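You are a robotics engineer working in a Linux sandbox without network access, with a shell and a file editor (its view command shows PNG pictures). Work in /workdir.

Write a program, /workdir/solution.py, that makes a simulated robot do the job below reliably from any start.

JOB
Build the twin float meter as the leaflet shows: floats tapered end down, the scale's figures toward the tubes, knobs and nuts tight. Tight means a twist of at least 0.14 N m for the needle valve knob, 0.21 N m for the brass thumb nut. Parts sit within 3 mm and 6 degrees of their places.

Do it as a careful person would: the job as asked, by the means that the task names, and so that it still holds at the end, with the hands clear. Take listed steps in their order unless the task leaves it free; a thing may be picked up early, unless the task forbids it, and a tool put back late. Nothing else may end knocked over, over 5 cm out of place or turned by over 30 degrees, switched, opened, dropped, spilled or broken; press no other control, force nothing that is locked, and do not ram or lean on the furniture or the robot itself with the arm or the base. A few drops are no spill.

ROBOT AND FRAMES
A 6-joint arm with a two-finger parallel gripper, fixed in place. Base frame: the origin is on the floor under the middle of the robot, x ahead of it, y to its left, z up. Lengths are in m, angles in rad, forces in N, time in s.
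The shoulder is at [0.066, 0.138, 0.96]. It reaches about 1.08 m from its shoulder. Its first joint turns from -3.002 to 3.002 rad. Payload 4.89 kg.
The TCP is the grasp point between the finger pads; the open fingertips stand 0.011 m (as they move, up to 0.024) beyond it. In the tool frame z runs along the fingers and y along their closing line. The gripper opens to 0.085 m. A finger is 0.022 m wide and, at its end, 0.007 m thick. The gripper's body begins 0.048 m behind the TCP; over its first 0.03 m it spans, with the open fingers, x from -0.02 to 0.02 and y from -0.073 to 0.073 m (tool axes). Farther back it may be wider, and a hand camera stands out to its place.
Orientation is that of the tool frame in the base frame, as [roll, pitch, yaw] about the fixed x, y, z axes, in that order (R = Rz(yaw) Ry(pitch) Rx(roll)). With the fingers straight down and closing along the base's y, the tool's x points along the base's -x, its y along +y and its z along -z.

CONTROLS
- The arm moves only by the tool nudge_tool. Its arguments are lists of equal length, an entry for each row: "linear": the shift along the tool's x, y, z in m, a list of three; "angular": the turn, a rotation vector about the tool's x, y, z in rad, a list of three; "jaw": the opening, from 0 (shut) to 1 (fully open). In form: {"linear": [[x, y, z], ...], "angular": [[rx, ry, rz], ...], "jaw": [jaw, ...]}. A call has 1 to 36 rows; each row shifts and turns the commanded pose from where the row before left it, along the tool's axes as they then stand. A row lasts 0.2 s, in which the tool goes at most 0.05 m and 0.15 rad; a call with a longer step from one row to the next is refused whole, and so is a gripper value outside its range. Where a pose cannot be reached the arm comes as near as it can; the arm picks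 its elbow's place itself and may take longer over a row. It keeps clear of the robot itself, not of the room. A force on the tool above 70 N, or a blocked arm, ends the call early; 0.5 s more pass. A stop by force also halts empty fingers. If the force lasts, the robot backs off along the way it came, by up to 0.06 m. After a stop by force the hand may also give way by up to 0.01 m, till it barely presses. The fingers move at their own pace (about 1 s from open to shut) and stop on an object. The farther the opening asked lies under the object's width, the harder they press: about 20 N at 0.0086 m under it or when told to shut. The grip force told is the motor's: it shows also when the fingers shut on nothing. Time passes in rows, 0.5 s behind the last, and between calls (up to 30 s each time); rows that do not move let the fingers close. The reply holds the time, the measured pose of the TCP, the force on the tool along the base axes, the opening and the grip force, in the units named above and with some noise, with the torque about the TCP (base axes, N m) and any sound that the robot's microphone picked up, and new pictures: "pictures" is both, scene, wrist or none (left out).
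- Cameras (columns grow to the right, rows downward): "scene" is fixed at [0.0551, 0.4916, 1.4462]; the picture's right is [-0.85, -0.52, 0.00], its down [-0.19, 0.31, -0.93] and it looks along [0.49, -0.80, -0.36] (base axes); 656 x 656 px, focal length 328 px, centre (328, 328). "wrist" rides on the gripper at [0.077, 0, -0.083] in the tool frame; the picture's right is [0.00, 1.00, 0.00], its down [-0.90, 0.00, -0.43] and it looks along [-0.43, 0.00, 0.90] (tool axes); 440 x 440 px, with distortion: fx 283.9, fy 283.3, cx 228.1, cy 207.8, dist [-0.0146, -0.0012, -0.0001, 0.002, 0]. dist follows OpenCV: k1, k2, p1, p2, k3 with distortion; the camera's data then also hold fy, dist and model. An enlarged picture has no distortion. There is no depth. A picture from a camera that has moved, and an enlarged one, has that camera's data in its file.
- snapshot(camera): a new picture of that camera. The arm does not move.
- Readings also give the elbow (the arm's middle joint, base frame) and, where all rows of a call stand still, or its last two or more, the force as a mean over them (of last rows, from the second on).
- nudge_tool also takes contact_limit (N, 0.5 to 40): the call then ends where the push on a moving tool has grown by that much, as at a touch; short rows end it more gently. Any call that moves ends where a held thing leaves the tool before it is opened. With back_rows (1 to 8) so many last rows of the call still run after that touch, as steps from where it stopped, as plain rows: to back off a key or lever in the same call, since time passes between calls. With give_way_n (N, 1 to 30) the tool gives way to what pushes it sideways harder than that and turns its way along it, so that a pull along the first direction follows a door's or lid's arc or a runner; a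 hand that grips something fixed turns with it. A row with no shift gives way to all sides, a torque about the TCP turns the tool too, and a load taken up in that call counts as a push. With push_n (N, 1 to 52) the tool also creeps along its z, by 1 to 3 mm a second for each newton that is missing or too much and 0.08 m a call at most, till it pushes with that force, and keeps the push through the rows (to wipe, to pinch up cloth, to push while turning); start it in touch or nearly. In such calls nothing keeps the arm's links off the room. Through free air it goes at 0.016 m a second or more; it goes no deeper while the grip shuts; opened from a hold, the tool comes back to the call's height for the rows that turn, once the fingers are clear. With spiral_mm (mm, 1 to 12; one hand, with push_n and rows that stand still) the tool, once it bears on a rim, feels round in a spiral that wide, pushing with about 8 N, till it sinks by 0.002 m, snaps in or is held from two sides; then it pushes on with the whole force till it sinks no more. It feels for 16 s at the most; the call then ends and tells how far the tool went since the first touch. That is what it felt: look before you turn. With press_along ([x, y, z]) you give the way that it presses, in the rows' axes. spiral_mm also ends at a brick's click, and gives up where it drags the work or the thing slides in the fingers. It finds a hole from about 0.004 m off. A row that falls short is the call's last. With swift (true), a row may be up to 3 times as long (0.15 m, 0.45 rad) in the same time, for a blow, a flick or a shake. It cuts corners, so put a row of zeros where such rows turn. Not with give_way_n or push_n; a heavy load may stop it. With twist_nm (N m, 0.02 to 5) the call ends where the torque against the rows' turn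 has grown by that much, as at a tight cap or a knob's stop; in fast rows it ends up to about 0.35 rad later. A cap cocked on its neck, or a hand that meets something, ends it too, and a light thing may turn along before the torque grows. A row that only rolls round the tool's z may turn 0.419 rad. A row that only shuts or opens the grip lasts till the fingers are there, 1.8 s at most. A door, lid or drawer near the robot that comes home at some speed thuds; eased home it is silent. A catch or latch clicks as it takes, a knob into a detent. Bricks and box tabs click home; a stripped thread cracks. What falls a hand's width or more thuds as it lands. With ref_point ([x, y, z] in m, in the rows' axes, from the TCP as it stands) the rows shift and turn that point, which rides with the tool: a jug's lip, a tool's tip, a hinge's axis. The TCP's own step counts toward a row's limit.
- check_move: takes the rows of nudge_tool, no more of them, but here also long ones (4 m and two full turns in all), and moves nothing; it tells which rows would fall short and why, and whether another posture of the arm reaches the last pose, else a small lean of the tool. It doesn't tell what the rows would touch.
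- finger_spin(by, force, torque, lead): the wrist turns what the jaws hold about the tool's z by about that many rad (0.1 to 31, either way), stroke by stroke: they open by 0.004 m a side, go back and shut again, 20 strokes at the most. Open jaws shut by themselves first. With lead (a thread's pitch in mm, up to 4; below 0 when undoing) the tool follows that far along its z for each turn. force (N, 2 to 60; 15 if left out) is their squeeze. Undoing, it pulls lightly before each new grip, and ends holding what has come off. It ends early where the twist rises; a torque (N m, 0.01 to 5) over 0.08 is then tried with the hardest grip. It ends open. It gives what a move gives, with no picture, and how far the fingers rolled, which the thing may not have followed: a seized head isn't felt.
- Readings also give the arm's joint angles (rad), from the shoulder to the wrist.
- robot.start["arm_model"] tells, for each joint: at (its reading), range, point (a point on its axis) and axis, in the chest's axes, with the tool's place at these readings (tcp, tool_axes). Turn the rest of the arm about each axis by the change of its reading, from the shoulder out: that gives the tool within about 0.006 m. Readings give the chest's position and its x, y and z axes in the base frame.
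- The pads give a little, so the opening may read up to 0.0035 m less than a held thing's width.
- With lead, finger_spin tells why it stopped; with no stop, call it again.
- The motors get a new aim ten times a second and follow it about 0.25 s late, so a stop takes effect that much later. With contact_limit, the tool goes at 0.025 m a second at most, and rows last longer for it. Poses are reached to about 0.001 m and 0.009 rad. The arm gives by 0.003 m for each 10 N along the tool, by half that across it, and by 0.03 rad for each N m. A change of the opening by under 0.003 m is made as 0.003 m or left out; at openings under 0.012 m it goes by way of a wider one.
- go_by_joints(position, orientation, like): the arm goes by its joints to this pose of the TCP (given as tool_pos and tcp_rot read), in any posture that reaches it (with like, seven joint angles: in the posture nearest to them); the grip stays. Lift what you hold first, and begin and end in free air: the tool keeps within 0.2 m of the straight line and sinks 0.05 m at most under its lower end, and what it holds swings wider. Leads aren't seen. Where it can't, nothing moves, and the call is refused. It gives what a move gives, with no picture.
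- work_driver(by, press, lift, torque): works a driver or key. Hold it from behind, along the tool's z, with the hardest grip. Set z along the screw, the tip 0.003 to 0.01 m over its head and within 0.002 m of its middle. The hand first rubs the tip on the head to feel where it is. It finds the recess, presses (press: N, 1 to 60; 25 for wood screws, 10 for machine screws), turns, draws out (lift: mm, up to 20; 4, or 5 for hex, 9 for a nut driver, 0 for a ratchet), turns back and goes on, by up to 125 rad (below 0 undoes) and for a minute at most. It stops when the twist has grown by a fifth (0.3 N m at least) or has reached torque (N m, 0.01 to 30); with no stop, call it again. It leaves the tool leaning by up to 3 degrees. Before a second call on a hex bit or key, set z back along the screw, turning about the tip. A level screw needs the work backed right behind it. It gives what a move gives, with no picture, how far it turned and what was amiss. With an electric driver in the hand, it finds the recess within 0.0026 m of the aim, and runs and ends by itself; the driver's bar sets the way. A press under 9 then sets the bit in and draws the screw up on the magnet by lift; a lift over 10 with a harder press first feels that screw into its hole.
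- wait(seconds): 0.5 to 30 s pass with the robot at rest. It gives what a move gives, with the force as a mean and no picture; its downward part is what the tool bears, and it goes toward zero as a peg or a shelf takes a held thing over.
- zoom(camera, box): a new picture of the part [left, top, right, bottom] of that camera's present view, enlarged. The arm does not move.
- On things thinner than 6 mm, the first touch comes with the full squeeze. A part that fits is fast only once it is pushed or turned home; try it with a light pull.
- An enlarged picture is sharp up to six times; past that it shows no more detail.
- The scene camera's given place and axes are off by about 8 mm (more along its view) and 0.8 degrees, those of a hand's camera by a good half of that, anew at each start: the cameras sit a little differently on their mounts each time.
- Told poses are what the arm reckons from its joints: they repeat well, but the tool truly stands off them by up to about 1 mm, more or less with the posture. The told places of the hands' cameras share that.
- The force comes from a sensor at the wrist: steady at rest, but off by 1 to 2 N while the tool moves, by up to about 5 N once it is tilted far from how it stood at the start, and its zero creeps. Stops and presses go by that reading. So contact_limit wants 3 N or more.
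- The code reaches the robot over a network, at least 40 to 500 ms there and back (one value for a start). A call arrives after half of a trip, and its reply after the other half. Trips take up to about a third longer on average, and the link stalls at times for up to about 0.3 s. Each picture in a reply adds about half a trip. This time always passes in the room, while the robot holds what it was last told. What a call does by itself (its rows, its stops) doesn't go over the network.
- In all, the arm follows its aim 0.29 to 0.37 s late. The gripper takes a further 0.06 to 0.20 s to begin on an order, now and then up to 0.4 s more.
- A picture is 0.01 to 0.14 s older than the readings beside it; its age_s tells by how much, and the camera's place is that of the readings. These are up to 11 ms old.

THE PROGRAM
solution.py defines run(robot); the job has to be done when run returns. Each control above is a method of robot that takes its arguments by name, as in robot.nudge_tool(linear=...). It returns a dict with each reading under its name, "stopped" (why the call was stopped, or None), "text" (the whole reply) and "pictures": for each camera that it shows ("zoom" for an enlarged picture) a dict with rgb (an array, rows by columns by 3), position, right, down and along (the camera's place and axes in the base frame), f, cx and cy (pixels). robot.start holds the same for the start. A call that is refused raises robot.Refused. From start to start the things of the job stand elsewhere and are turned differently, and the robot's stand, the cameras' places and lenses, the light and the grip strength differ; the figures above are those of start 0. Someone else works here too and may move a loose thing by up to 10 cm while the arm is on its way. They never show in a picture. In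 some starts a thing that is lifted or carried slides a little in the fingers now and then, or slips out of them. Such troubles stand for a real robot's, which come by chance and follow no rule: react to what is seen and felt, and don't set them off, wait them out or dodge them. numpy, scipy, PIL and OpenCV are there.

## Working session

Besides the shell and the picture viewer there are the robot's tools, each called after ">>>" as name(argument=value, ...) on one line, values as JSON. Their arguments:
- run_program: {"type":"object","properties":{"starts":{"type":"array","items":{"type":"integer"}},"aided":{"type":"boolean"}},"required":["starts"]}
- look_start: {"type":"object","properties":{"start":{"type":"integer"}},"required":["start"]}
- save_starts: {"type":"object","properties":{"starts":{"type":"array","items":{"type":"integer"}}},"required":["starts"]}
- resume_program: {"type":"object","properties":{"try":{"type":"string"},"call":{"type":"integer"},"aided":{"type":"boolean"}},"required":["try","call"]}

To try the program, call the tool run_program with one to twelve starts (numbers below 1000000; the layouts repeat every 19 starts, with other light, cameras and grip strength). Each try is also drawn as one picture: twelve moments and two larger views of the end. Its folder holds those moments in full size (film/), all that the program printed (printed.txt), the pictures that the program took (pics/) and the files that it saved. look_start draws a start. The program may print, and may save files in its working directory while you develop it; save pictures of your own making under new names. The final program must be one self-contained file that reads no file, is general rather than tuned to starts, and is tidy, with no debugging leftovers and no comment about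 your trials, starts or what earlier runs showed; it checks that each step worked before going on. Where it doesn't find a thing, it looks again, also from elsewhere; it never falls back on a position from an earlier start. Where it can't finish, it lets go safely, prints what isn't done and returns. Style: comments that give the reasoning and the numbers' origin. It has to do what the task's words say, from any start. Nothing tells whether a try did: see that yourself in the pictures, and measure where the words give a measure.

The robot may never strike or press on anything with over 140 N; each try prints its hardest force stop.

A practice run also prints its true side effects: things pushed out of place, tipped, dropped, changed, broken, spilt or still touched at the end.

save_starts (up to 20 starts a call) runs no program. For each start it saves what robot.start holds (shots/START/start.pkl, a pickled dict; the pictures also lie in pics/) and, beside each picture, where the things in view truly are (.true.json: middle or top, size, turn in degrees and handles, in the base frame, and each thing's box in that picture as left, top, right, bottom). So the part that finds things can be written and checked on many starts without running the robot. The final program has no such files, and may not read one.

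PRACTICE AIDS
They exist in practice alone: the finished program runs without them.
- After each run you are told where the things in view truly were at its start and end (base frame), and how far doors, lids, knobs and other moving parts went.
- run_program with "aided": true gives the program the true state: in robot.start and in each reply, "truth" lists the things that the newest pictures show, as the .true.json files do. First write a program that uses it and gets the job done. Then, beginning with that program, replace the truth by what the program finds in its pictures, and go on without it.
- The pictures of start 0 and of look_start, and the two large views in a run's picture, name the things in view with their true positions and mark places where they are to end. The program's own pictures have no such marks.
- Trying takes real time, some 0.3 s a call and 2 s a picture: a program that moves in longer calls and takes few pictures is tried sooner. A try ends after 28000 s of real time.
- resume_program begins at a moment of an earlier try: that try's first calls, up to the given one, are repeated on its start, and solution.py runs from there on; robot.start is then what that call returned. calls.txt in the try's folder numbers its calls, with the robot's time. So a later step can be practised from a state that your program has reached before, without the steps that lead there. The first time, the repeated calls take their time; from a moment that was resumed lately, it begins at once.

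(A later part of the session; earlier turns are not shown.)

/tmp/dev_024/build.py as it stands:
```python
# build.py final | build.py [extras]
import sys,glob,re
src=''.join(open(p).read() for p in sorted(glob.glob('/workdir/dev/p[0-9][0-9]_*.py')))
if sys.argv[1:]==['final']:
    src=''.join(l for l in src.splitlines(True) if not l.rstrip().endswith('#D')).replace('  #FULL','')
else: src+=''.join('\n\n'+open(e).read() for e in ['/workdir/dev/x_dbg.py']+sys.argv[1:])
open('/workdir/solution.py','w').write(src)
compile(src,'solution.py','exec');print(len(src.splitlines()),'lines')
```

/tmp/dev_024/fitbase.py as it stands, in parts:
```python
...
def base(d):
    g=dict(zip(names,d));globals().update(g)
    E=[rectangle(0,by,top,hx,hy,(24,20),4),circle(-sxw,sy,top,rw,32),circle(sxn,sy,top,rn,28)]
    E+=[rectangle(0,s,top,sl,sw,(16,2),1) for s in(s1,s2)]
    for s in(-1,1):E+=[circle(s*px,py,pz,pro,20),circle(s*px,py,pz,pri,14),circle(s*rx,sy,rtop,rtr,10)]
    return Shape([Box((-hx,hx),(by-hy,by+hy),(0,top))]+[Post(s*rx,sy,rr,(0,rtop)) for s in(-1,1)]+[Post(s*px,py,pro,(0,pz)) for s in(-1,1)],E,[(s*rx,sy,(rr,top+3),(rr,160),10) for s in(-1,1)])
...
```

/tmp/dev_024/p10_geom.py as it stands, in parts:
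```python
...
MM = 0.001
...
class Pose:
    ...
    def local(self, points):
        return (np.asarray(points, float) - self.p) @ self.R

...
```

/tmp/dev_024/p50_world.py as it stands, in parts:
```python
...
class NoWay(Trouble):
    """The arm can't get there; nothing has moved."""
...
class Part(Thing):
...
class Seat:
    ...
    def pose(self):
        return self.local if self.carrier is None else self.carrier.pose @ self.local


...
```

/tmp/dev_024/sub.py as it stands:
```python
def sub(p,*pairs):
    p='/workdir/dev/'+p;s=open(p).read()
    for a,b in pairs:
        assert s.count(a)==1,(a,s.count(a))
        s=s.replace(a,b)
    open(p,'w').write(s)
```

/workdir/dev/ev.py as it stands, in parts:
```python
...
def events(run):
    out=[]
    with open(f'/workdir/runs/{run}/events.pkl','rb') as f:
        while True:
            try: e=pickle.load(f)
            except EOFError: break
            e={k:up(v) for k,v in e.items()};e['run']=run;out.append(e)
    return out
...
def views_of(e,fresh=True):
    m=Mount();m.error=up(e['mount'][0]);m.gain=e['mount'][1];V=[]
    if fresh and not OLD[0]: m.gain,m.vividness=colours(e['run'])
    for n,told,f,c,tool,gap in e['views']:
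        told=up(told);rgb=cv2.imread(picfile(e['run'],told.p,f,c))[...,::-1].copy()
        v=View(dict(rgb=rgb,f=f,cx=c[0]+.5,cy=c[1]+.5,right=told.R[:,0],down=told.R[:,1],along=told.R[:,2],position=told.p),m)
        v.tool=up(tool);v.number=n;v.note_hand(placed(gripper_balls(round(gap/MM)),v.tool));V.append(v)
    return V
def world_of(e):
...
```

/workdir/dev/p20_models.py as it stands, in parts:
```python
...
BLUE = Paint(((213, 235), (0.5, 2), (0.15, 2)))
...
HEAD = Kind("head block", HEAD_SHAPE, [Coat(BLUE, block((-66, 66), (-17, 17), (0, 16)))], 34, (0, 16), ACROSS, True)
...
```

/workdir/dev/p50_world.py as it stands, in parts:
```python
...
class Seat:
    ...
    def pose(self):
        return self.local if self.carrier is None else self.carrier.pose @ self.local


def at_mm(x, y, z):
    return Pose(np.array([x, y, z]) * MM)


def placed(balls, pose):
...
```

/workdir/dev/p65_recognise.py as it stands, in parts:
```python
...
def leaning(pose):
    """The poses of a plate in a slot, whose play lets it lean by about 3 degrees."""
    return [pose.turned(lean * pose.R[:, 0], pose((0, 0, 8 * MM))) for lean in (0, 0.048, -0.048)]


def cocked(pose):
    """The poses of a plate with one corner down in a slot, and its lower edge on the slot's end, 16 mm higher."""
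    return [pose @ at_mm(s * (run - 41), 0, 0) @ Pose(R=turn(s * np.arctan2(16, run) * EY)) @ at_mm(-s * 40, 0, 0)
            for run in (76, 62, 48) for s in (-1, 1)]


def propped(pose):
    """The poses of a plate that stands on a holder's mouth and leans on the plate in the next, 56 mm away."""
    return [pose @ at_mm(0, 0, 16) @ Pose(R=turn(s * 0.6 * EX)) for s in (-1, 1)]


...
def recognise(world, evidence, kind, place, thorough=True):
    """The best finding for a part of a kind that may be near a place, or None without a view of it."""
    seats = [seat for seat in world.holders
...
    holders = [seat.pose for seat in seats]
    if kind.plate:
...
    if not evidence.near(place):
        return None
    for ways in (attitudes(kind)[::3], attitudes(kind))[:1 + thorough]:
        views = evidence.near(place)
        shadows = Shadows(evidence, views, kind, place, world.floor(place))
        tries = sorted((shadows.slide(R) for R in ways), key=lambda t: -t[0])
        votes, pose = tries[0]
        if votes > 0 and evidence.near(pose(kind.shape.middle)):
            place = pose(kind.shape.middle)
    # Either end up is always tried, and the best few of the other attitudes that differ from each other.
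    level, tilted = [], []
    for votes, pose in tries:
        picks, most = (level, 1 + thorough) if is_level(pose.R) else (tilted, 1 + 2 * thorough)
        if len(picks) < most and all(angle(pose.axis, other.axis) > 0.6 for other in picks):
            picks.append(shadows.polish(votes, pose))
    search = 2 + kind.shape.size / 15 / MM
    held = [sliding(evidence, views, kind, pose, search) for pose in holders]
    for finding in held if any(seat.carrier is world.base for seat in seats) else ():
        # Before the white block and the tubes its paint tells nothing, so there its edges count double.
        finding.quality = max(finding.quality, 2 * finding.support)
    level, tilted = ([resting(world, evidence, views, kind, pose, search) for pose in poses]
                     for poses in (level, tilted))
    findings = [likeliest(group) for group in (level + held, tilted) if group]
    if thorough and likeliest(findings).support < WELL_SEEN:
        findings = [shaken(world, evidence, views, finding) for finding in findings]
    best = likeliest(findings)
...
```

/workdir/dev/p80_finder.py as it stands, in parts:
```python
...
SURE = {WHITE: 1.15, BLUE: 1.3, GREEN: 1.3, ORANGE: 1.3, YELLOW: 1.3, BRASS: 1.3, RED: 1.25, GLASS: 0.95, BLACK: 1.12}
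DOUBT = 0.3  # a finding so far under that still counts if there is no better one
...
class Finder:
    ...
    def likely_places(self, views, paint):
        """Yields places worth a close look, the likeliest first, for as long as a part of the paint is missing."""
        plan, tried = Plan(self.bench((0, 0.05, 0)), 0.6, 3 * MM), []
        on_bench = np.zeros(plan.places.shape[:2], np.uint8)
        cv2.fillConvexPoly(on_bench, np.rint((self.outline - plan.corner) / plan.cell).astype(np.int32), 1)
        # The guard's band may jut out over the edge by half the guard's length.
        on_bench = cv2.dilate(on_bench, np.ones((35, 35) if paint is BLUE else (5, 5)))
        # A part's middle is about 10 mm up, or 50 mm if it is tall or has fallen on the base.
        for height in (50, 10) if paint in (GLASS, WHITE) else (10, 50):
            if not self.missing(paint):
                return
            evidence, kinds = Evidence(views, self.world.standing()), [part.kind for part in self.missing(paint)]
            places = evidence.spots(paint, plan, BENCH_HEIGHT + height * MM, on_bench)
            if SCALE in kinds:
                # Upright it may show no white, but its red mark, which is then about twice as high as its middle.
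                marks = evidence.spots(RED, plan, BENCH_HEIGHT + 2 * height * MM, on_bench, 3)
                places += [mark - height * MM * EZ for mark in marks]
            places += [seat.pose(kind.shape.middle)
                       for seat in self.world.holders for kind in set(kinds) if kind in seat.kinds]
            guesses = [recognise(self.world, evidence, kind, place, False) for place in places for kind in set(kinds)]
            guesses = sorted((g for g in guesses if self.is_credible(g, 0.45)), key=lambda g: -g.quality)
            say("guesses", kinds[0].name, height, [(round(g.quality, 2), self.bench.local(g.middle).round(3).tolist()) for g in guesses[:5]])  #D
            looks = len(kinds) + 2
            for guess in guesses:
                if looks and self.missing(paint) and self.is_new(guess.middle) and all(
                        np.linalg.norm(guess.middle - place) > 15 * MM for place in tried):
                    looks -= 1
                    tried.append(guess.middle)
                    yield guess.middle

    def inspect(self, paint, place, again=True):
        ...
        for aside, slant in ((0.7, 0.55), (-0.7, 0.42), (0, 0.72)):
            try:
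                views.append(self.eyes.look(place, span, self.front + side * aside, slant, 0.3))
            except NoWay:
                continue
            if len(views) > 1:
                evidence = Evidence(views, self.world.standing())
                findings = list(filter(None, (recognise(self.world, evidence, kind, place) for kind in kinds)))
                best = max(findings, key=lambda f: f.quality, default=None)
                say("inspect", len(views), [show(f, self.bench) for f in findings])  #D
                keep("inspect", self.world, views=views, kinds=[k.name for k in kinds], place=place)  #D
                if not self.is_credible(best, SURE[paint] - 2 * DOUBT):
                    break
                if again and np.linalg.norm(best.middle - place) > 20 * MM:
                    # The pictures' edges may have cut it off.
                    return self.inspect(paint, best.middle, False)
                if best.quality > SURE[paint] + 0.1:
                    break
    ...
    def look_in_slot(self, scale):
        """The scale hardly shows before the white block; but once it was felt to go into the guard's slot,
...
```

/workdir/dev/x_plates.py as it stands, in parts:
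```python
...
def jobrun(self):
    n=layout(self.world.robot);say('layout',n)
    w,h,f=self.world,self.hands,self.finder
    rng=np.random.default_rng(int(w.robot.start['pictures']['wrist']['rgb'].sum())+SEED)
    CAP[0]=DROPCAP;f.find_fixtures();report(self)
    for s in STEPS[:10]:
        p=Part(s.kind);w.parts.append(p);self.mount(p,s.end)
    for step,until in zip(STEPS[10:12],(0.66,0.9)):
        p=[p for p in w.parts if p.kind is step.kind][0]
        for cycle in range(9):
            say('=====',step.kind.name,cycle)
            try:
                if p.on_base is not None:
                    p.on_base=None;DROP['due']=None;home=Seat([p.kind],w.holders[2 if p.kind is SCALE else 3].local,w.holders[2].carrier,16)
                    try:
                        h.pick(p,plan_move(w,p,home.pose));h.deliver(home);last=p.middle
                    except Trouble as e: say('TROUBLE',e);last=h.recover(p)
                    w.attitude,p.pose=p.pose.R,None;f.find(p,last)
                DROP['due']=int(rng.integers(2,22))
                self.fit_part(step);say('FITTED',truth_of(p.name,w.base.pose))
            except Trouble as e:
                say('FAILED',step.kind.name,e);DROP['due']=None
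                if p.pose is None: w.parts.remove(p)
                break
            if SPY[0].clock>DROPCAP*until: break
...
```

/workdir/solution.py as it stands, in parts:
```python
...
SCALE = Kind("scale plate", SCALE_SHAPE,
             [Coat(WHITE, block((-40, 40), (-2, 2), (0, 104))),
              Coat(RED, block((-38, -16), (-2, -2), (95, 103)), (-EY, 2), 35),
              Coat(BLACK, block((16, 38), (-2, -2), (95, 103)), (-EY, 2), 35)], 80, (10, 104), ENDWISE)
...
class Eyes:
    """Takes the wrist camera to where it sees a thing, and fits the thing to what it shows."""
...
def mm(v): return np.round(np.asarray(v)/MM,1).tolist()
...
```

```bash
cd /workdir/dev; cat > /tmp/e5.py <<'E'
exec(open('/workdir/dev/sub.py').read())
sub('p80_finder.py',
('''                best = max(findings, key=lambda f: f.quality, default=None)
''','''                # The clear guard's band also fits onto the head, but not the head onto that band.
                best = max(findings, key=lambda f: (f.kind is HEAD and f.quality > SURE[BLUE] - DOUBT, f.quality),
                           default=None)
'''))
sub('p65_recognise.py',
('''    holders = [seat.pose for seat in seats]
    if kind.plate:
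        holders = [pose for holder in holders for pose in leaning(holder) + cocked(holder) + propped(holder)]
''','''    holders, in_base = [seat.pose for seat in seats], any(seat.carrier is world.base for seat in seats)
    if kind.plate:
        holders = [pose for slot in holders for pose in leaning(slot) + cocked(slot) + propped(slot) * (not in_base)]
'''),
('for finding in held if any(seat.carrier is world.base for seat in seats) else ():','for finding in held if in_base else ():'))
E
python3 /tmp/e5.py; cd ..; python3 dev/build.py final; python3 dev/lint.py v; cat dev/z4.py; cat dev/p88_screwing.py
```

```text
2742 lines
undefined []
unused ['_']
unused attrs []
1 long lines
                if part.kind is SCALE and np.linalg.norm(last_seen - self.finder.guard_slot.pose(part.shape.middle)) < 0.01:
# plans for plates that lie flat / stand upside down, in the worlds of past runs
exec(open('/workdir/dev/vv.py').read())
import os
def setup(run,kind):
    ev=events(run);e=[e for e in ev if e['tag']=='hover' and e.get('part')==kind.name][0];w=world_of(e)
    w.holders.append(Seat([SCALE], at_mm(0, FRONT_SLOT, 24), w.base, 16))
    f=Finder.__new__(Finder);f.world=w;f.bench=w.base.pose;f.eyes=Eyes(w)
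    f.outline=np.float32(w.base.pose([(-0.55,-0.27,0),(0.55,-0.27,0),(0.55,0.4,0),(-0.55,0.4,0)])[:,:2])
    h=Hands(w,f);p=[p for p in w.parts if p.kind is kind][0]
    return w,f,h,p
class Done(Exception): pass
def chain(w,f,h,p,kind):
    step=[s for s in STEPS if s.kind is kind][0];seat=Seat([kind],step.release,w.base,step.depth)
    f.find_base=lambda:None;h.pick=lambda part,move:None
    def deliver(goal): p.pose=rest(w,kind,goal.pose) if goal.depth==0 else goal.pose
    h.deliver=deliver
    def shove(part): raise Done
    h.shove=shove
    for k in range(6):
        t=time.time()
        try:
            r=h.advance(p,seat)
        except Done: print('   SHOVE');break
        print('      %.1fs'%(time.time()-t))
        if r: break
if __name__=='__main__':
  rng=np.random.default_rng(1)
  for run in sys.argv[1:]:
    for kind in (SCALE,GUARD):
        for case in ('up','down','head')[:3 if kind is SCALE else 1]:
            w,f,h,p=setup(run,kind)
            if case=='head':
                p.pose=p.pose.turned(np.pi*p.pose.R[:,0],p.middle)
            else:
                R=turn(rng.uniform(0,6.3)*EZ)@turn((-1 if case=='up' else 1)*np.pi/2*EX)
                p.pose=rest(w,kind,Pose(f.free_spot(p)+[0.01,0.01,0]-R@kind.shape.middle,R))
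            print(run,kind.name,case);chain(w,f,h,p,kind)


# ------------------------------------------------------------------ screwing

class Thread:
    """How far (mm) a part goes down, in how many turns it is seated, and the twist (N m) that is tight.
    `tips` is a height of the fingertips over the bench at which the pads cover it all the way."""

    def __init__(self, travel, turns, twist, tips):
        self.travel, self.turning, self.twist, self.tips = travel * MM, 2 * np.pi * turns, twist, tips * MM


THREADS = {KNOB: Thread(5.9, 5.9, 0.14, 58), NUT: Thread(7.9, 5.95, 0.21, 171.5)}


class Screwing:
    """Turns a knob or a nut, in strokes as wide as the room beside the rods allows."""
    ROLL = 0.41  # rad a row, just under the arm's limit
    STEP = 0.2  # rad between two readings of the twist, which grows by 0.1 N m in that once a part is seated
    SIDE_STIFFNESS = 5000  # N/m, of the hand across its axis

    def __init__(self, hands, part):
        self.hands, self.world, self.arm, self.part = hands, hands.world, hands.arm, part
        self.thread, self.width = THREADS[part.kind], part.kind.width
        self.gap = self.width + 8 * MM
        self.low, self.high = self.window()
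        self.rest_force, self.rest_twist = np.zeros(3), 0.0

    def stance(self, roll):
        height = self.world.bench_height + self.thread.tips + fingertip(self.width)
        return self.arm.linkage.rolled(np.r_[self.part.pose.p[:2], height], -EZ, roll)

    def window(self):
        """The widest range of the last joint, up to 2.4 rad, in which the hand keeps 3 mm clear."""
        balls = swept_balls(round(self.gap / MM), round(self.width / MM))
        obstacles, rolls = self.world.obstacles(self.part), np.arange(-2.9, 2.91, 0.04)
        runs = [list(run) for clear, run in itertools.groupby(
            rolls, lambda roll: self.world.clearance(self.stance(roll), balls, obstacles) > 3 * MM) if clear]
        runs = [run for run in runs if run[-1] - run[0] > self.STEP]
        if not runs:
            raise NoWay("there is no room to turn it")
        run = max(runs, key=lambda run: min(run[-1] - run[0], 2.4) - 0.03 * abs(np.mean(run)))
        half = min(run[-1] - run[0], 2.4) / 2
        middle = np.clip(0, run[0] + half, run[-1] - half)
        return middle - half, middle + half

    def __enter__(self):
        """Brings the open fingers down round the part."""
        world, arm, finder = self.world, self.arm, self.hands.finder
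        world.travel(self.stance(self.low).shifted(STANDOFF * EZ), self.gap)
        if not finder.check_base():
            finder.find_base()
            world.travel(self.stance(self.low).shifted(STANDOFF * EZ), self.gap)
        say("window", round(self.low, 2), round(self.high, 2))  #D
        self.hands.reach_down(self.stance(self.low))
        self.rest_force, self.rest_twist = arm.force, arm.torque[2]
        arm.set_gap(0)
        return self

    def __exit__(self, *trouble):
        if self.world.held is None:
            self.arm.set_gap(max(self.gap, self.arm.gap + 4 * MM))
            self.arm.rise(STANDOFF)

    def rolling(self, by, gap):
        count = int(abs(by) / self.ROLL) + 1
        return [(STILL, by / count * EZ, gap)] * count

    def regrip(self, back):
        """Rows that open, go back and shut. They also yield to the side force of the last grip:
        the base is loose, and about 10 N would drag it."""
        side = (self.arm.force - self.rest_force) * [1, 1, 0]
        centring = (np.linalg.norm(side) > 1.5) * 0.6 * side / self.SIDE_STIFFNESS @ self.arm.aim.R
        return ([(STILL, STILL, self.gap), (centring, STILL, self.gap)] + self.rolling(-back, self.gap)
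                + [(STILL, STILL, self.gap), (STILL, STILL, 0)])

    def turn_by(self, stroke, count=1):
        """Some strokes in one call, with a new grip wherever the window ends. Gives the twist after them."""
        rows, roll = [], self.arm.linkage.roll(self.arm.aim)
        for k in range(count):
            if roll + stroke > self.high + 0.02:
                rows += [(shift * (k == 0), spin, gap) for shift, spin, gap in self.regrip(roll - self.low)]
                roll = self.low
            rows += self.rolling(stroke, 0) + [(STILL, STILL, 0)] * 2
            roll += stroke
        free = self.arm.send(rows)
        self.part.turning += count * stroke
        say("stroke", round(self.part.turning / 2 / np.pi, 2), "twist", round(self.arm.torque[2] - self.rest_twist, 2), (self.arm.stopped or "")[:70], self.arm.force.round(1), self.arm.torque.round(2), mm(self.arm.gap), self.arm.reply["grip_force"], round(self.arm.linkage.roll(self.arm.pose), 2), mm(self.arm.pose.p - self.part.pose.p), heard(self.arm))  #D
        if not free:
            raise Trouble(f"a stroke was stopped: {self.arm.stopped}")
        if not self.hands.holds(self.part):
            raise Trouble("it isn't between the fingers")
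        return self.arm.torque[2] - self.rest_twist

    def run_down(self, turning):
        """Full strokes up to a total turning. False if the twist rises first."""
        sweep, most = self.high - self.low, 1
        while turning - self.part.turning > self.STEP:
            stroke = min(sweep, turning - self.part.turning)
            if self.turn_by(stroke, min(most, int((turning - self.part.turning) / stroke))) > 0.1:
                return False
            most = self.arm.ROWS // (6 + 2 * len(self.rolling(sweep, 0)))
        return True

    def has_caught(self):
        """A light pull tells whether the thread holds."""
        held = self.arm.aim
        self.arm.line(held.shifted(3 * MM * EZ), 0.001, contact_limit=TOUCH - 1)
        caught = self.arm.pose.p[2] - held.p[2] < 2 * MM
        say("pull", caught, bool(self.arm.stopped), mm(self.arm.pose.p - held.p), self.arm.force.round(1))  #D
        self.arm.line(held, 0.002)
        return caught

    def screw_in(self):
        """Runs the part down to a quarter of a turn short of its seat."""
        if self.run_down(np.pi) and not self.has_caught():
            self.world.held, self.world.in_hand = self.part, self.arm.pose.inverse() @ self.part.pose
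            raise Trouble("its thread didn't catch")
        self.run_down(self.thread.turning - 0.5 * np.pi)  #FULL

    def wring(self, goal):
        """Turns on in steps till the twist reaches a goal, or the pads slip. Gives the highest twist read.

        The arm's own stop by torque would come late, and so overtighten with a strong grip.
        """
        highest, twist, stalled = 0.0, 0.0, 0
        for _ in range(60):
            # The steps get shorter toward the goal, as the twist may then grow five times as fast.
            twist = self.turn_by(np.clip(2 * (goal - twist) + 0.04, 0.06, self.STEP))
            stalled = stalled + 1 if 0.1 < highest > twist - 0.015 else 0
            highest = max(highest, twist)
            if highest >= goal or stalled == 6:
                break
        return highest

    def bears(self, twist):
        """Whether a quick stroke meets a twist. After its stop the arm turns back a little."""
        self.arm.send(self.regrip(self.arm.linkage.roll(self.arm.aim) - self.low) + [(STILL, STILL, 0)] * 2)
        growth = max(twist - (self.arm.torque[2] - self.rest_twist), 0.02)
        free = self.arm.send(self.rolling(self.high - self.low, 0), twist_nm=growth)
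        self.arm.settle()
        return not free

    def tighten(self):
        """Aims well above the twist that is asked for. A weak grip slips before that, but its pads
        pass on more in quick strokes than at rest, and each of those takes the part a little farther."""
        twist = self.wring(1.35 * self.thread.twist)
        say("TIGHT", self.part.name, round(twist, 2))  #D
        for _ in range(3 if 0.1 < twist < 1.25 * self.thread.twist else 0):
            self.turn_by(self.high - self.low, 3)
            tight = self.bears(self.thread.twist + 0.02)
            say("BEARS", tight)  #D
            # Two more strokes make up for the way back.
            self.turn_by(self.high - self.low, 2)
            if tight:
                twist = max(twist, self.thread.twist + 0.02)
                break
        if twist < self.thread.twist:
            raise Trouble(f"its twist came to {twist:.2f} N m only")
        print(f"{self.part.name}: tight, at {twist:.2f} N m")
```

```bash
cd /workdir/dev; cat > /tmp/e6.py <<'E'
exec(open('/workdir/dev/sub.py').read())
sub('p90_job.py',
('''                if part.kind is SCALE and np.linalg.norm(last_seen - self.finder.guard_slot.pose(part.shape.middle)) < 0.01:
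                    self.finder.look_in_slot(part)
                    continue
''','''                if part.kind is SCALE and np.linalg.norm(last_seen - self.finder.guard_slot.middle) < 10 * MM:
                    self.finder.look_in_slot(part)
                    continue
'''))
sub('p50_world.py',
('''        return self.local if self.carrier is None else self.carrier.pose @ self.local
''','''        return self.local if self.carrier is None else self.carrier.pose @ self.local

    @property
    def middle(self):
        """Where the middle of a part in it is; the kinds that share a seat are of one size."""
        return self.pose(self.kinds[0].shape.middle)
'''))
sub('p65_recognise.py',
('''             if kind in seat.kinds and np.linalg.norm(seat.pose(kind.shape.middle) - place) < kind.shape.size / 2]''',
 '''             if kind in seat.kinds and np.linalg.norm(seat.middle - place) < kind.shape.size / 2]'''))
sub('p80_finder.py',
('''            places += [seat.pose(kind.shape.middle)
                       for seat in self.world.holders for kind in set(kinds) if kind in seat.kinds]
''','''            places += [seat.middle for seat in self.world.holders if set(kinds) & set(seat.kinds)]
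'''))
E
python3 /tmp/e6.py; sed -i "s/    w.holders.append(Seat(\[SCALE\], at_mm(0, FRONT_SLOT, 24), w.base, 16))\n    f=/    f=/" z4.py; cat > x_set.py <<'E'
DROPS=set(range(19));SEED=5;PDROP=0.4;DROPCAP=1800
E
sed -i 's/(0.66,0.9)/(0.72,0.88)/; s/rng.integers(2,22)/rng.integers(2,27)/' x_plates.py
cd ..; python3 dev/build.py final; python3 dev/lint.py v; cp solution.py /tmp/final_026.py; python3 dev/build.py dev/x_layout.py dev/x_set.py dev/x_drop.py dev/x_plates.py; grep -n "def size\|self.size\|self.middle" dev/p10_geom.py
cat > /tmp/a8.py <<'E'
exec(open('/workdir/dev/vv.py').read())
for run,n in (('025_start226',458),('025_start216',567),('025_start204',208),('025_start213',247)):
    e=[e for e in events(run) if e['tag']=='inspect' and e['n']==n][0];V=views_of(e);w=world_of(e)
    f=Finder.__new__(Finder);f.world=w;f.bench=w.base.pose;f.eyes=Eyes(w);f.guard_slot=w.holders[-1]
    it=iter(V)
    def look(*a):
        try: return next(it)
        except StopIteration: raise NoWay('x')
    f.eyes.look=look
    p=Part(SCALE,f.guard_slot.pose);w.parts.append(p);f.look_in_slot(p);print(run,mm(w.base.pose.local(p.middle)),(w.base.pose.R.T@p.pose.R).round(2).tolist())
E
OMP_NUM_THREADS=1 python3 /tmp/a8.py
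```

```text
2746 lines
undefined []
unused ['_']
unused attrs []
0 long lines
2941 lines
191:        self.middle, self.radius = np.array([x, y]) * MM, radius * MM
196:        side = np.hypot(points[..., 0] - self.middle[0], points[..., 1] - self.middle[1]) - self.radius
229:        self.middle = (self.low + self.high) / 2
230:        self.size = float(np.linalg.norm(self.high - self.low))
mounted 2 scale plate q0.42 c0.82 s0.81 e0.41 n169 at [0.0, -18.0, 76.0] tilt 0 [-0.0, -0.1, -0.0]
025_start226 [0.1, -18.0, 76.0] [[1.0, -0.0, 0.0], [0.0, 1.0, -0.0], [-0.0, 0.0, 1.0]]
mounted 2 scale plate q0.05 c0.29 s0.66 e0.42 n169 at [-0.0, -16.0, 76.0] tilt 3 [-0.1, 0.5, -0.0]
look round [0, 0, np.float32(-0.6), 0] [0. 1. 0.]
025_start216 [-0.0, -18.0, 76.0] [[-1.0, 0.0, 0.0], [0.0, 1.0, 0.0], [-0.0, 0.0, -1.0]]
mounted 2 scale plate q-0.04 c0.29 s0.83 e0.50 n169 at [0.0, -18.0, 75.0] tilt 0 [0.0, -0.1, -0.6]
look round [0, 0, np.float32(-0.6), 0] [-0.  1.  0.]
025_start204 [0.0, -18.0, 76.0] [[-1.0, -0.0, -0.0], [-0.0, 1.0, 0.0], [0.0, 0.0, -1.0]]
mounted 2 scale plate q0.55 c0.86 s0.83 e0.52 n169 at [0.0, -18.0, 76.0] tilt 0 [-0.2, -0.3, -0.0]
025_start213 [0.4, -18.0, 76.0] [[1.0, -0.0, 0.0], [0.0, 1.0, -0.0], [-0.0, 0.0, 1.0]]
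```

```bash
cd /workdir; ls dev | head -80; wc -l dev/p*.py; grep -n "def look_in_slot" -A60 dev/p80_finder.py
```

```text
base0.py
build.py
collect.py
data.py
ev.py
fitbase.py
fitparts.py
lib.py
lint.py
mkresume.py
mont.py
nut.sh
old
p10_geom.py
p20_models.py
p30_vision.py
p40_arm.py
p50_world.py
p60_grips.py
p65_recognise.py
p70_eyes.py
p75_fixtures.py
p80_finder.py
p85_hands.py
p88_screwing.py
p90_job.py
sub.py
summ.py
t1.py
t10.py
t11.py
t12.py
t13.py
t14.py
t15.py
t16.py
t17.py
t18.py
t19.py
t2.py
t3.py
t4.py
t5.py
t6.py
t7.py
t8.py
t9.py
u1.py
u2.py
u3.py
u4.py
v1.py
v2.py
v3.py
v4.py
v5.py
v6.py
v7.py
vv.py
w1.py
w2.py
w3.py
w4.py
w5.py
x1.py
x2.py
x_common.py
x_dbg.py
x_drop.py
x_exam.py
x_exp.py
x_layout.py
x_nut.py
x_plates.py
x_set.py
x_short.py
x_state.py
x_undo.py
y1.py
y2.py
   274 dev/p10_geom.py
   222 dev/p20_models.py
   242 dev/p30_vision.py
   183 dev/p40_arm.py
   216 dev/p50_world.py
   188 dev/p60_grips.py
   345 dev/p65_recognise.py
    52 dev/p70_eyes.py
   102 dev/p75_fixtures.py
   302 dev/p80_finder.py
   331 dev/p85_hands.py
   160 dev/p88_screwing.py
   176 dev/p90_job.py
  2793 total
209:    def look_in_slot(self, scale):
210-        """The scale hardly shows before the white block; but once it was felt to go into the guard's slot,
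211-        only its lean and its facing are in doubt."""
212-        world, slot, views = self.world, self.guard_slot.pose, []
213-        for aside in (0.7, -0.7):
214-            with contextlib.suppress(NoWay):
215-                views.append(self.eyes.look(scale.middle, SCALE_SHAPE.size + 0.035, self.front + aside, 0.55, 0.3))
216-        keep("inspect", self.world, views=views, kinds=[SCALE.name], place=scale.middle)  #D
217-        world.attitude = scale.pose.R
218-        scale.pose = facing(world, views, SCALE, self.mounted_pose(views, scale, [slot]) or slot)
219-        self.look_round(scale, views)
220-
221-    def margin(self, place):
222-        """How far a place is within the bench's edge."""
223-        return cv2.pointPolygonTest(self.outline, tuple(place[:2]), True)
224-
225-    def is_credible(self, finding, quality):
226-        return finding is not None and finding.quality > quality and self.margin(finding.middle) > -5 * MM
227-
228-    def accept(self, finding):
229-        """Gives the pose to a missing part of its kind; with none missing, someone has moved a known one."""
230-        parts = [part for part in self.world.parts if part.kind is finding.kind and part.on_base is None]
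231-        min(parts, key=lambda p: 0 if p.pose is None else np.linalg.norm(p.middle - finding.middle)).pose = finding.pose
232-
233-    def find(self, part, last_seen=None):
234-        """Looks for a part where it was last seen, then all over the bench, from ever more sides."""
235-        with self.wary():
236-            finding = None if last_seen is None else self.inspect(part.kind.paint, last_seen)
237-            if finding is not None and finding.quality > SURE[part.kind.paint] - DOUBT / 2:
238-                self.accept(finding)
239-            for places, asides in SURVEYS:
240-                if part.pose is None:
241-                    self.sort_out(self.survey(places, asides))
242-
243-    def check_base(self):
244-        """Corrects the base's pose by a picture from where the hand is. False if that doesn't show it there."""
245-        world = self.world
246-        view = self.eyes.zoom(world.base.pose((0, -0.01, 0.04)), 0.2)
247-        keep("base", world, views=[view])  #D
248-        others = [(part.shape, part.pose) for part in world.parts if part.on_base is not None]
249-        if world.held is not None:
250-            others.append((world.held.shape, world.arm.pose @ world.in_hand))
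251-        # A right fit finds 0.5 to 0.9 of the edges; one that is off along a side still finds up to 0.4.
252-        for search, enough in ((3, 0.5), (12, 0.42)):
253-            fit = Fit([view], BASE, world.base.pose, (search / 2, 2, 1.5, 1, 1, 0.8), LEVEL, others, search)
254-            say("base", mm(fit.pose.p - world.base.pose.p), round(np.degrees(fit.pose.yaw - world.base.pose.yaw), 2), round(fit.support, 2), fit.points)  #D
255-            if fit.support > enough:
256-                world.move_base(fit.pose)
257-                return True
258-        return False
259-
260-    def mounted_pose(self, views, part, poses):
261-        """The pose near one of some poses in the meter at which the views show a part, if they do."""
262-        if not views:
263-            return None
264-        eye, middle = np.mean([view.camera.p for view in views], 0), poses[0](part.shape.middle)
265-        known = []
266-        for thing in self.world.standing(part):
267-            # Only what is opaque and nearer hides the part's paint.
268-            hides = isinstance(thing, Part) and thing.kind.coats[0].paint not in (GLASS, PANE) and (
269-                np.linalg.norm(thing.middle - eye) < np.linalg.norm(middle - eye))
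```

```bash
cd /workdir; cat dev/p80_finder.py
```

```text
# --------------------------------------------------------- finding the parts

# Till they are found, the things on the bench are taken to fill these boxes: the tallest loose
# part stands 108 mm high, the base's rods 184 mm and the leaflet, behind them, 270 mm.
UNSEEN_FIXTURES = Thing("fixtures", Shape([Box((-700, 700), (-400, 400), (0, 200)),
                                           Box((-700, 700), (50, 400), (0, 280))], [], opaque=[]))
UNSEEN_PARTS = Thing("loose parts", Shape([Box((-600, 600), (-320, 400), (0, 112))], [], opaque=[]))

# Places (m, in the base's frame) that are looked at from two sides each, and those sides' azimuths.
SURVEYS = ((((-0.33, -0.04), (0, -0.04), (0.33, -0.04)), (0.65, -0.65)),
           (((0.42, -0.12), (0.14, -0.14), (-0.14, -0.14), (-0.42, -0.12), (-0.36, 0.16), (0, 0.06), (0.36, 0.16)),
            (1.2, -1.2)))

# The paints in the order in which they are looked for, the doubtful ones last, and the quality from
# which a finding is beyond doubt. Right ones reach 1.3 to 1.9, but only about 1 for glass.
SURE = {WHITE: 1.15, BLUE: 1.3, GREEN: 1.3, ORANGE: 1.3, YELLOW: 1.3, BRASS: 1.3, RED: 1.25, GLASS: 0.95, BLACK: 1.12}
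DOUBT = 0.3  # a finding so far under that still counts if there is no better one
# In the meter other parts hide much of a part, so less is asked: least of the scale behind the
# tubes, most of the guard and the head, which are in full view.
IN_PLACE = {paint: {WHITE: 0.35, BLUE: 0.65}.get(paint, 0.5) * sure for paint, sure in SURE.items()}


class Finder:
    def __init__(self, world):
        self.world, self.eyes = world, Eyes(world)
        self.bench, self.outline = None, None
        # A scale that has fallen may be stood in the guard's slot, which is still free then, to be taken anew.
        self.guard_slot = Seat([SCALE], at_mm(0, FRONT_SLOT, 24), world.base, 16)

    @property
    def front(self):
        return self.bench.yaw - np.pi / 2

    def find_fixtures(self):
        """Finds the base, and calibrates the camera on it; then the leaflet, the trays and the parts."""
        world, eyes = self.world, self.eyes
        self.bench = UNSEEN_FIXTURES.pose = find_bench(world.robot.start["pictures"]["scene"])
        world.things = [UNSEEN_FIXTURES]
        for aside in (0, 0.4, -0.4):
            overview = eyes.look(self.bench((0, -0.05, 0)), 2, self.front + aside, 0.25, 0.62)
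            fit = spot_base(overview, self.bench, 0.25, 0.5)
            if fit.support > 0.35:
                break
        else:
            raise Trouble("the meter's base wasn't found")
        self.bench = UNSEEN_PARTS.pose = world.base.pose = level_pose((*fit.pose.p[:2], BENCH_HEIGHT), fit.pose.yaw)
        leaflet = Thing("leaflet", LEAFLET, spot_leaflet(overview, self.bench), LEAFLET_COATS)
        world.things = [UNSEEN_PARTS, leaflet]
        self.calibrate()
        self.bench, world.attitude = world.base.pose, world.base.pose.R
        leaflet.pose = spot_leaflet(overview, self.bench)

        views = self.survey(*SURVEYS[0])
        self.outline = bench_outline([overview] + views)
        tube_tray, frame_tray = (Thing("tray", fit.shape, fit.pose) for fit in spot_trays(overview, views, self.bench))
        world.things = [leaflet, tube_tray, frame_tray]
        balance(eyes.mount, views, [tube_tray, frame_tray])
        say('balance', eyes.mount.gain.round(2), round(eyes.mount.vividness, 2))  #D
        world.holders = [Seat([kind], at_mm(x, y, TRAY_FLOOR), tube_tray, 12)
                         for kind, (x, y, _) in zip((WIDE_TUBE, NARROW_TUBE), TUBE_HOLDERS)]
        world.holders += [Seat([SCALE, GUARD], at_mm(0, y, TRAY_FLOOR), frame_tray, 16)
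                          for y in (SCALE_HOLDER, GUARD_HOLDER)]
        world.holders.append(self.guard_slot)
        with self.wary():
            self.sort_out(views)

    def calibrate(self):
        """Looks at the base from far, near and all round: only so do a shift and a turn of the camera differ."""
        world, eyes, fits = self.world, self.eyes, []
        middle = world.base.pose((0, -0.008, 0.04))
        for aside, slant, distance in ((0, 0.25, 0.6), (1.4, 0.54, 0.34), (0, 0.69, 0.34), (-1.4, 0.54, 0.34),
                                       (-0.3, 0.3, 0.3), (0.7, 0.14, 0.34), (-0.7, 0.5, 0.45)):
            fit = spot_base(eyes.look(middle, 0.19, self.front + aside, slant, distance), world.base.pose, 0.04, 0.12)
            say("calib", round(fit.support, 2), mm(fit.pose.p - world.base.pose.p))  #D
            if fit.support > 0.45:
                fits.append(fit)
            if len(fits) == 5:
                break
        if len(fits) < 3:
            raise Trouble("the meter's base wasn't seen well enough")
        world.base.pose = calibrate(eyes.mount, fits)
        say("mount", mm(eyes.mount.error.p), np.degrees(turn_vector(eyes.mount.error.R)).round(2), eyes.mount.gain.round(2))  #D

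    @contextlib.contextmanager
    def wary(self):
        """While a part is missing it may stand anywhere, so the hand keeps above all of them."""
        self.world.withdraw(UNSEEN_PARTS.shape.high[2] + 20 * MM)
        self.world.things.append(UNSEEN_PARTS)
        try:
            yield
        finally:
            self.world.things.remove(UNSEEN_PARTS)

    def survey(self, places, asides):
        """Four enlarged pictures from each standpoint: the smallest part needs about 2 pixels a mm."""
        views = []
        for k, (x, y) in enumerate(places):
            for aside in asides[::(-1) ** k]:
                try:
                    self.eyes.face(self.bench((x, y, 0)), self.front + aside, 0.55, 0.5)
                except NoWay:
                    continue
                camera = self.eyes.camera_at(self.world.arm.pose)
                views += [self.eyes.zoom(camera((right, down, 0.5)), 0.25)
                          for right in (-0.11, 0.11) for down in (-0.125, 0.085)]
        return views

    def missing(self, paint):
        return [part for part in self.world.parts if part.pose is None and part.kind.paint is paint]

    def sort_out(self, views):
        """Finds the missing parts that some views of the bench hint at."""
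        for paint, sure in SURE.items():
            doubtful = []
            for place in self.likely_places(views, paint):
                finding = self.inspect(paint, place)
                if finding is not None and finding.quality > sure:
                    self.accept(finding)
                elif finding is not None:
                    doubtful.append(finding)
            for finding in sorted(doubtful, key=lambda f: -f.quality):
                if any(part.kind is finding.kind for part in self.missing(paint)) and self.is_new(finding.middle):
                    self.accept(finding)

    def loose_kinds(self, paint):
        return list(dict.fromkeys(p.kind for p in self.world.parts if p.on_base is None and p.kind.paint is paint))

    def is_new(self, place):
        return all(np.linalg.norm(part.middle - place) > 10 * MM for part in self.world.parts if part.pose is not None)

    def likely_places(self, views, paint):
        """Yields places worth a close look, the likeliest first, for as long as a part of the paint is missing."""
        plan, tried = Plan(self.bench((0, 0.05, 0)), 0.6, 3 * MM), []
        on_bench = np.zeros(plan.places.shape[:2], np.uint8)
        cv2.fillConvexPoly(on_bench, np.rint((self.outline - plan.corner) / plan.cell).astype(np.int32), 1)
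        # The guard's band may jut out over the edge by half the guard's length.
        on_bench = cv2.dilate(on_bench, np.ones((35, 35) if paint is BLUE else (5, 5)))
        # A part's middle is about 10 mm up, or 50 mm if it is tall or has fallen on the base.
        for height in (50, 10) if paint in (GLASS, WHITE) else (10, 50):
            if not self.missing(paint):
                return
            evidence, kinds = Evidence(views, self.world.standing()), [part.kind for part in self.missing(paint)]
            places = evidence.spots(paint, plan, BENCH_HEIGHT + height * MM, on_bench)
            if SCALE in kinds:
                # Upright it may show no white, but its red mark, which is then about twice as high as its middle.
                marks = evidence.spots(RED, plan, BENCH_HEIGHT + 2 * height * MM, on_bench, 3)
                places += [mark - height * MM * EZ for mark in marks]
            places += [seat.middle for seat in self.world.holders if set(kinds) & set(seat.kinds)]
            guesses = [recognise(self.world, evidence, kind, place, False) for place in places for kind in set(kinds)]
            guesses = sorted((g for g in guesses if self.is_credible(g, 0.45)), key=lambda g: -g.quality)
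            say("guesses", kinds[0].name, height, [(round(g.quality, 2), self.bench.local(g.middle).round(3).tolist()) for g in guesses[:5]])  #D
            looks = len(kinds) + 2
            for guess in guesses:
                if looks and self.missing(paint) and self.is_new(guess.middle) and all(
                        np.linalg.norm(guess.middle - place) > 15 * MM for place in tried):
                    looks -= 1
                    tried.append(guess.middle)
                    yield guess.middle

    def inspect(self, paint, place, again=True):
        """The loose part of a paint that close looks at a place show, if any."""
        kinds, views, best = self.loose_kinds(paint), [], None
        span = max(kind.shape.size for kind in kinds) + 0.035
        # Starting on the side where the hand is saves a swing.
        side = np.sign(self.bench.local(self.eyes.camera_at(self.world.arm.pose).p - place + self.bench.p)[0]) or 1
        for aside, slant in ((0.7, 0.55), (-0.7, 0.42), (0, 0.72)):
            try:
                views.append(self.eyes.look(place, span, self.front + side * aside, slant, 0.3))
            except NoWay:
                continue
            if len(views) > 1:
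                evidence = Evidence(views, self.world.standing())
                findings = list(filter(None, (recognise(self.world, evidence, kind, place) for kind in kinds)))
                # The clear guard's band also fits onto the head, but not the head onto that band.
                best = max(findings, key=lambda f: (f.kind is HEAD and f.quality > SURE[BLUE] - DOUBT, f.quality),
                           default=None)
                say("inspect", len(views), [show(f, self.bench) for f in findings])  #D
                keep("inspect", self.world, views=views, kinds=[k.name for k in kinds], place=place)  #D
                if not self.is_credible(best, SURE[paint] - 2 * DOUBT):
                    break
                if again and np.linalg.norm(best.middle - place) > 20 * MM:
                    # The pictures' edges may have cut it off.
                    return self.inspect(paint, best.middle, False)
                if best.quality > SURE[paint] + 0.1:
                    break
                place = best.middle
        # Colour without edges is only a patch of the same paint.
        if not self.is_credible(best, SURE[paint] - DOUBT) or best.support < 0.17:
            return None
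        if best.kind is SCALE:
            self.look_round(best, views)
        return best

    def look_round(self, scale, views):
        """Looks at both sides of a standing scale till its red corner shows. If not, it stands on its head."""
        world = self.world
        for pose in sorted(look_alikes(scale.pose), key=lambda pose: -pose.axis[2])[:2]:
            x, y, z = -pose.R[:, 1]
            if abs(z) < 0.85 and red_corner(world, views, pose) == 0 and red_corner(world, views, scale.pose) < 0.15:
                # In the guard's slot, only a steep view passes the stops.
                with contextlib.suppress(NoWay):
                    views.append(self.eyes.look(pose(RED_CORNER).mean(0), 0.22, np.arctan2(y, x), 0.42, 0.28))
                scale.pose = facing(world, views, SCALE, scale.pose)
                say("look round", [round(red_corner(world, views, p), 2) for p in look_alikes(scale.pose)], (self.bench.R.T @ scale.pose.R[:, 1]).round(1))  #D
                keep("round", self.world, views=views, pose=scale.pose)  #D

    def look_in_slot(self, scale):
        """The scale hardly shows before the white block; but once it was felt to go into the guard's slot,
        only its lean and its facing are in doubt."""
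        world, slot, views = self.world, self.guard_slot.pose, []
        for aside in (0.7, -0.7):
            with contextlib.suppress(NoWay):
                views.append(self.eyes.look(scale.middle, SCALE_SHAPE.size + 0.035, self.front + aside, 0.55, 0.3))
        keep("inspect", self.world, views=views, kinds=[SCALE.name], place=scale.middle)  #D
        world.attitude = scale.pose.R
        scale.pose = facing(world, views, SCALE, self.mounted_pose(views, scale, [slot]) or slot)
        self.look_round(scale, views)

    def margin(self, place):
        """How far a place is within the bench's edge."""
        return cv2.pointPolygonTest(self.outline, tuple(place[:2]), True)

    def is_credible(self, finding, quality):
        return finding is not None and finding.quality > quality and self.margin(finding.middle) > -5 * MM

    def accept(self, finding):
        """Gives the pose to a missing part of its kind; with none missing, someone has moved a known one."""
        parts = [part for part in self.world.parts if part.kind is finding.kind and part.on_base is None]
        min(parts, key=lambda p: 0 if p.pose is None else np.linalg.norm(p.middle - finding.middle)).pose = finding.pose

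    def find(self, part, last_seen=None):
        """Looks for a part where it was last seen, then all over the bench, from ever more sides."""
        with self.wary():
            finding = None if last_seen is None else self.inspect(part.kind.paint, last_seen)
            if finding is not None and finding.quality > SURE[part.kind.paint] - DOUBT / 2:
                self.accept(finding)
            for places, asides in SURVEYS:
                if part.pose is None:
                    self.sort_out(self.survey(places, asides))

    def check_base(self):
        """Corrects the base's pose by a picture from where the hand is. False if that doesn't show it there."""
        world = self.world
        view = self.eyes.zoom(world.base.pose((0, -0.01, 0.04)), 0.2)
        keep("base", world, views=[view])  #D
        others = [(part.shape, part.pose) for part in world.parts if part.on_base is not None]
        if world.held is not None:
            others.append((world.held.shape, world.arm.pose @ world.in_hand))
        # A right fit finds 0.5 to 0.9 of the edges; one that is off along a side still finds up to 0.4.
        for search, enough in ((3, 0.5), (12, 0.42)):
            fit = Fit([view], BASE, world.base.pose, (search / 2, 2, 1.5, 1, 1, 0.8), LEVEL, others, search)
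            say("base", mm(fit.pose.p - world.base.pose.p), round(np.degrees(fit.pose.yaw - world.base.pose.yaw), 2), round(fit.support, 2), fit.points)  #D
            if fit.support > enough:
                world.move_base(fit.pose)
                return True
        return False

    def mounted_pose(self, views, part, poses):
        """The pose near one of some poses in the meter at which the views show a part, if they do."""
        if not views:
            return None
        eye, middle = np.mean([view.camera.p for view in views], 0), poses[0](part.shape.middle)
        known = []
        for thing in self.world.standing(part):
            # Only what is opaque and nearer hides the part's paint.
            hides = isinstance(thing, Part) and thing.kind.coats[0].paint not in (GLASS, PANE) and (
                np.linalg.norm(thing.middle - eye) < np.linalg.norm(middle - eye))
            known.append(Thing(thing.name, thing.shape, thing.pose, thing.coats if hides else ()))
        evidence = Evidence(views, known)
        if part.kind.plate:
            poses = [pose for upright in poses for pose in leaning(upright)] + cocked(poses[0])
        best = max((Finding(evidence, views, part.kind, pose, (5, 5, 0.2, 1e3, 1e3, 1e3), 3) for pose in poses),
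                   key=lambda finding: finding.quality)
        say("mounted", len(views), show(best, self.world.base.pose), mm(best.pose.p - poses[0].p))  #D
        return best.pose if best.quality > IN_PLACE[part.kind.paint] else None

    def find_base(self):
        """Looks for the base from high above: someone may have moved it."""
        world = self.world
        for aside in (0, 0.8, -0.8):
            self.eyes.face(world.base.pose.p, self.front + aside, 0.2, 0.46)
            if self.check_base():
                return
            before = world.base.pose
            fit = spot_base(self.eyes.zoom(before.p, 0.42), before, 0.12, 0.8)
            world.move_base(level_pose((*fit.pose.p[:2], BENCH_HEIGHT), fit.pose.yaw))
            if self.check_base():
                return
            world.move_base(before)
        raise Trouble("the meter's base wasn't found again")

    def free_spot(self, part):
        """The roomiest place on the bare bench before the base, where a part can be stood or laid."""
        places = self.bench([(x, y, 0) for x in np.arange(-0.2, 0.21, 0.02) for y in np.arange(-0.22, -0.11, 0.015)])
        things = self.world.standing(part)
        # Low things such as a tray's rim hinder the hand less than tall ones.
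        room = np.min([np.maximum(solid.distance(thing.pose.local(places + 2 * MM * EZ)), 0)
                       * (1.6 if solid.high[2] < 13 * MM else 1)
                       for thing in things for solid in thing.shape.solids], 0)
        return places[np.minimum(room, [self.margin(place) for place in places]).argmax()]
```

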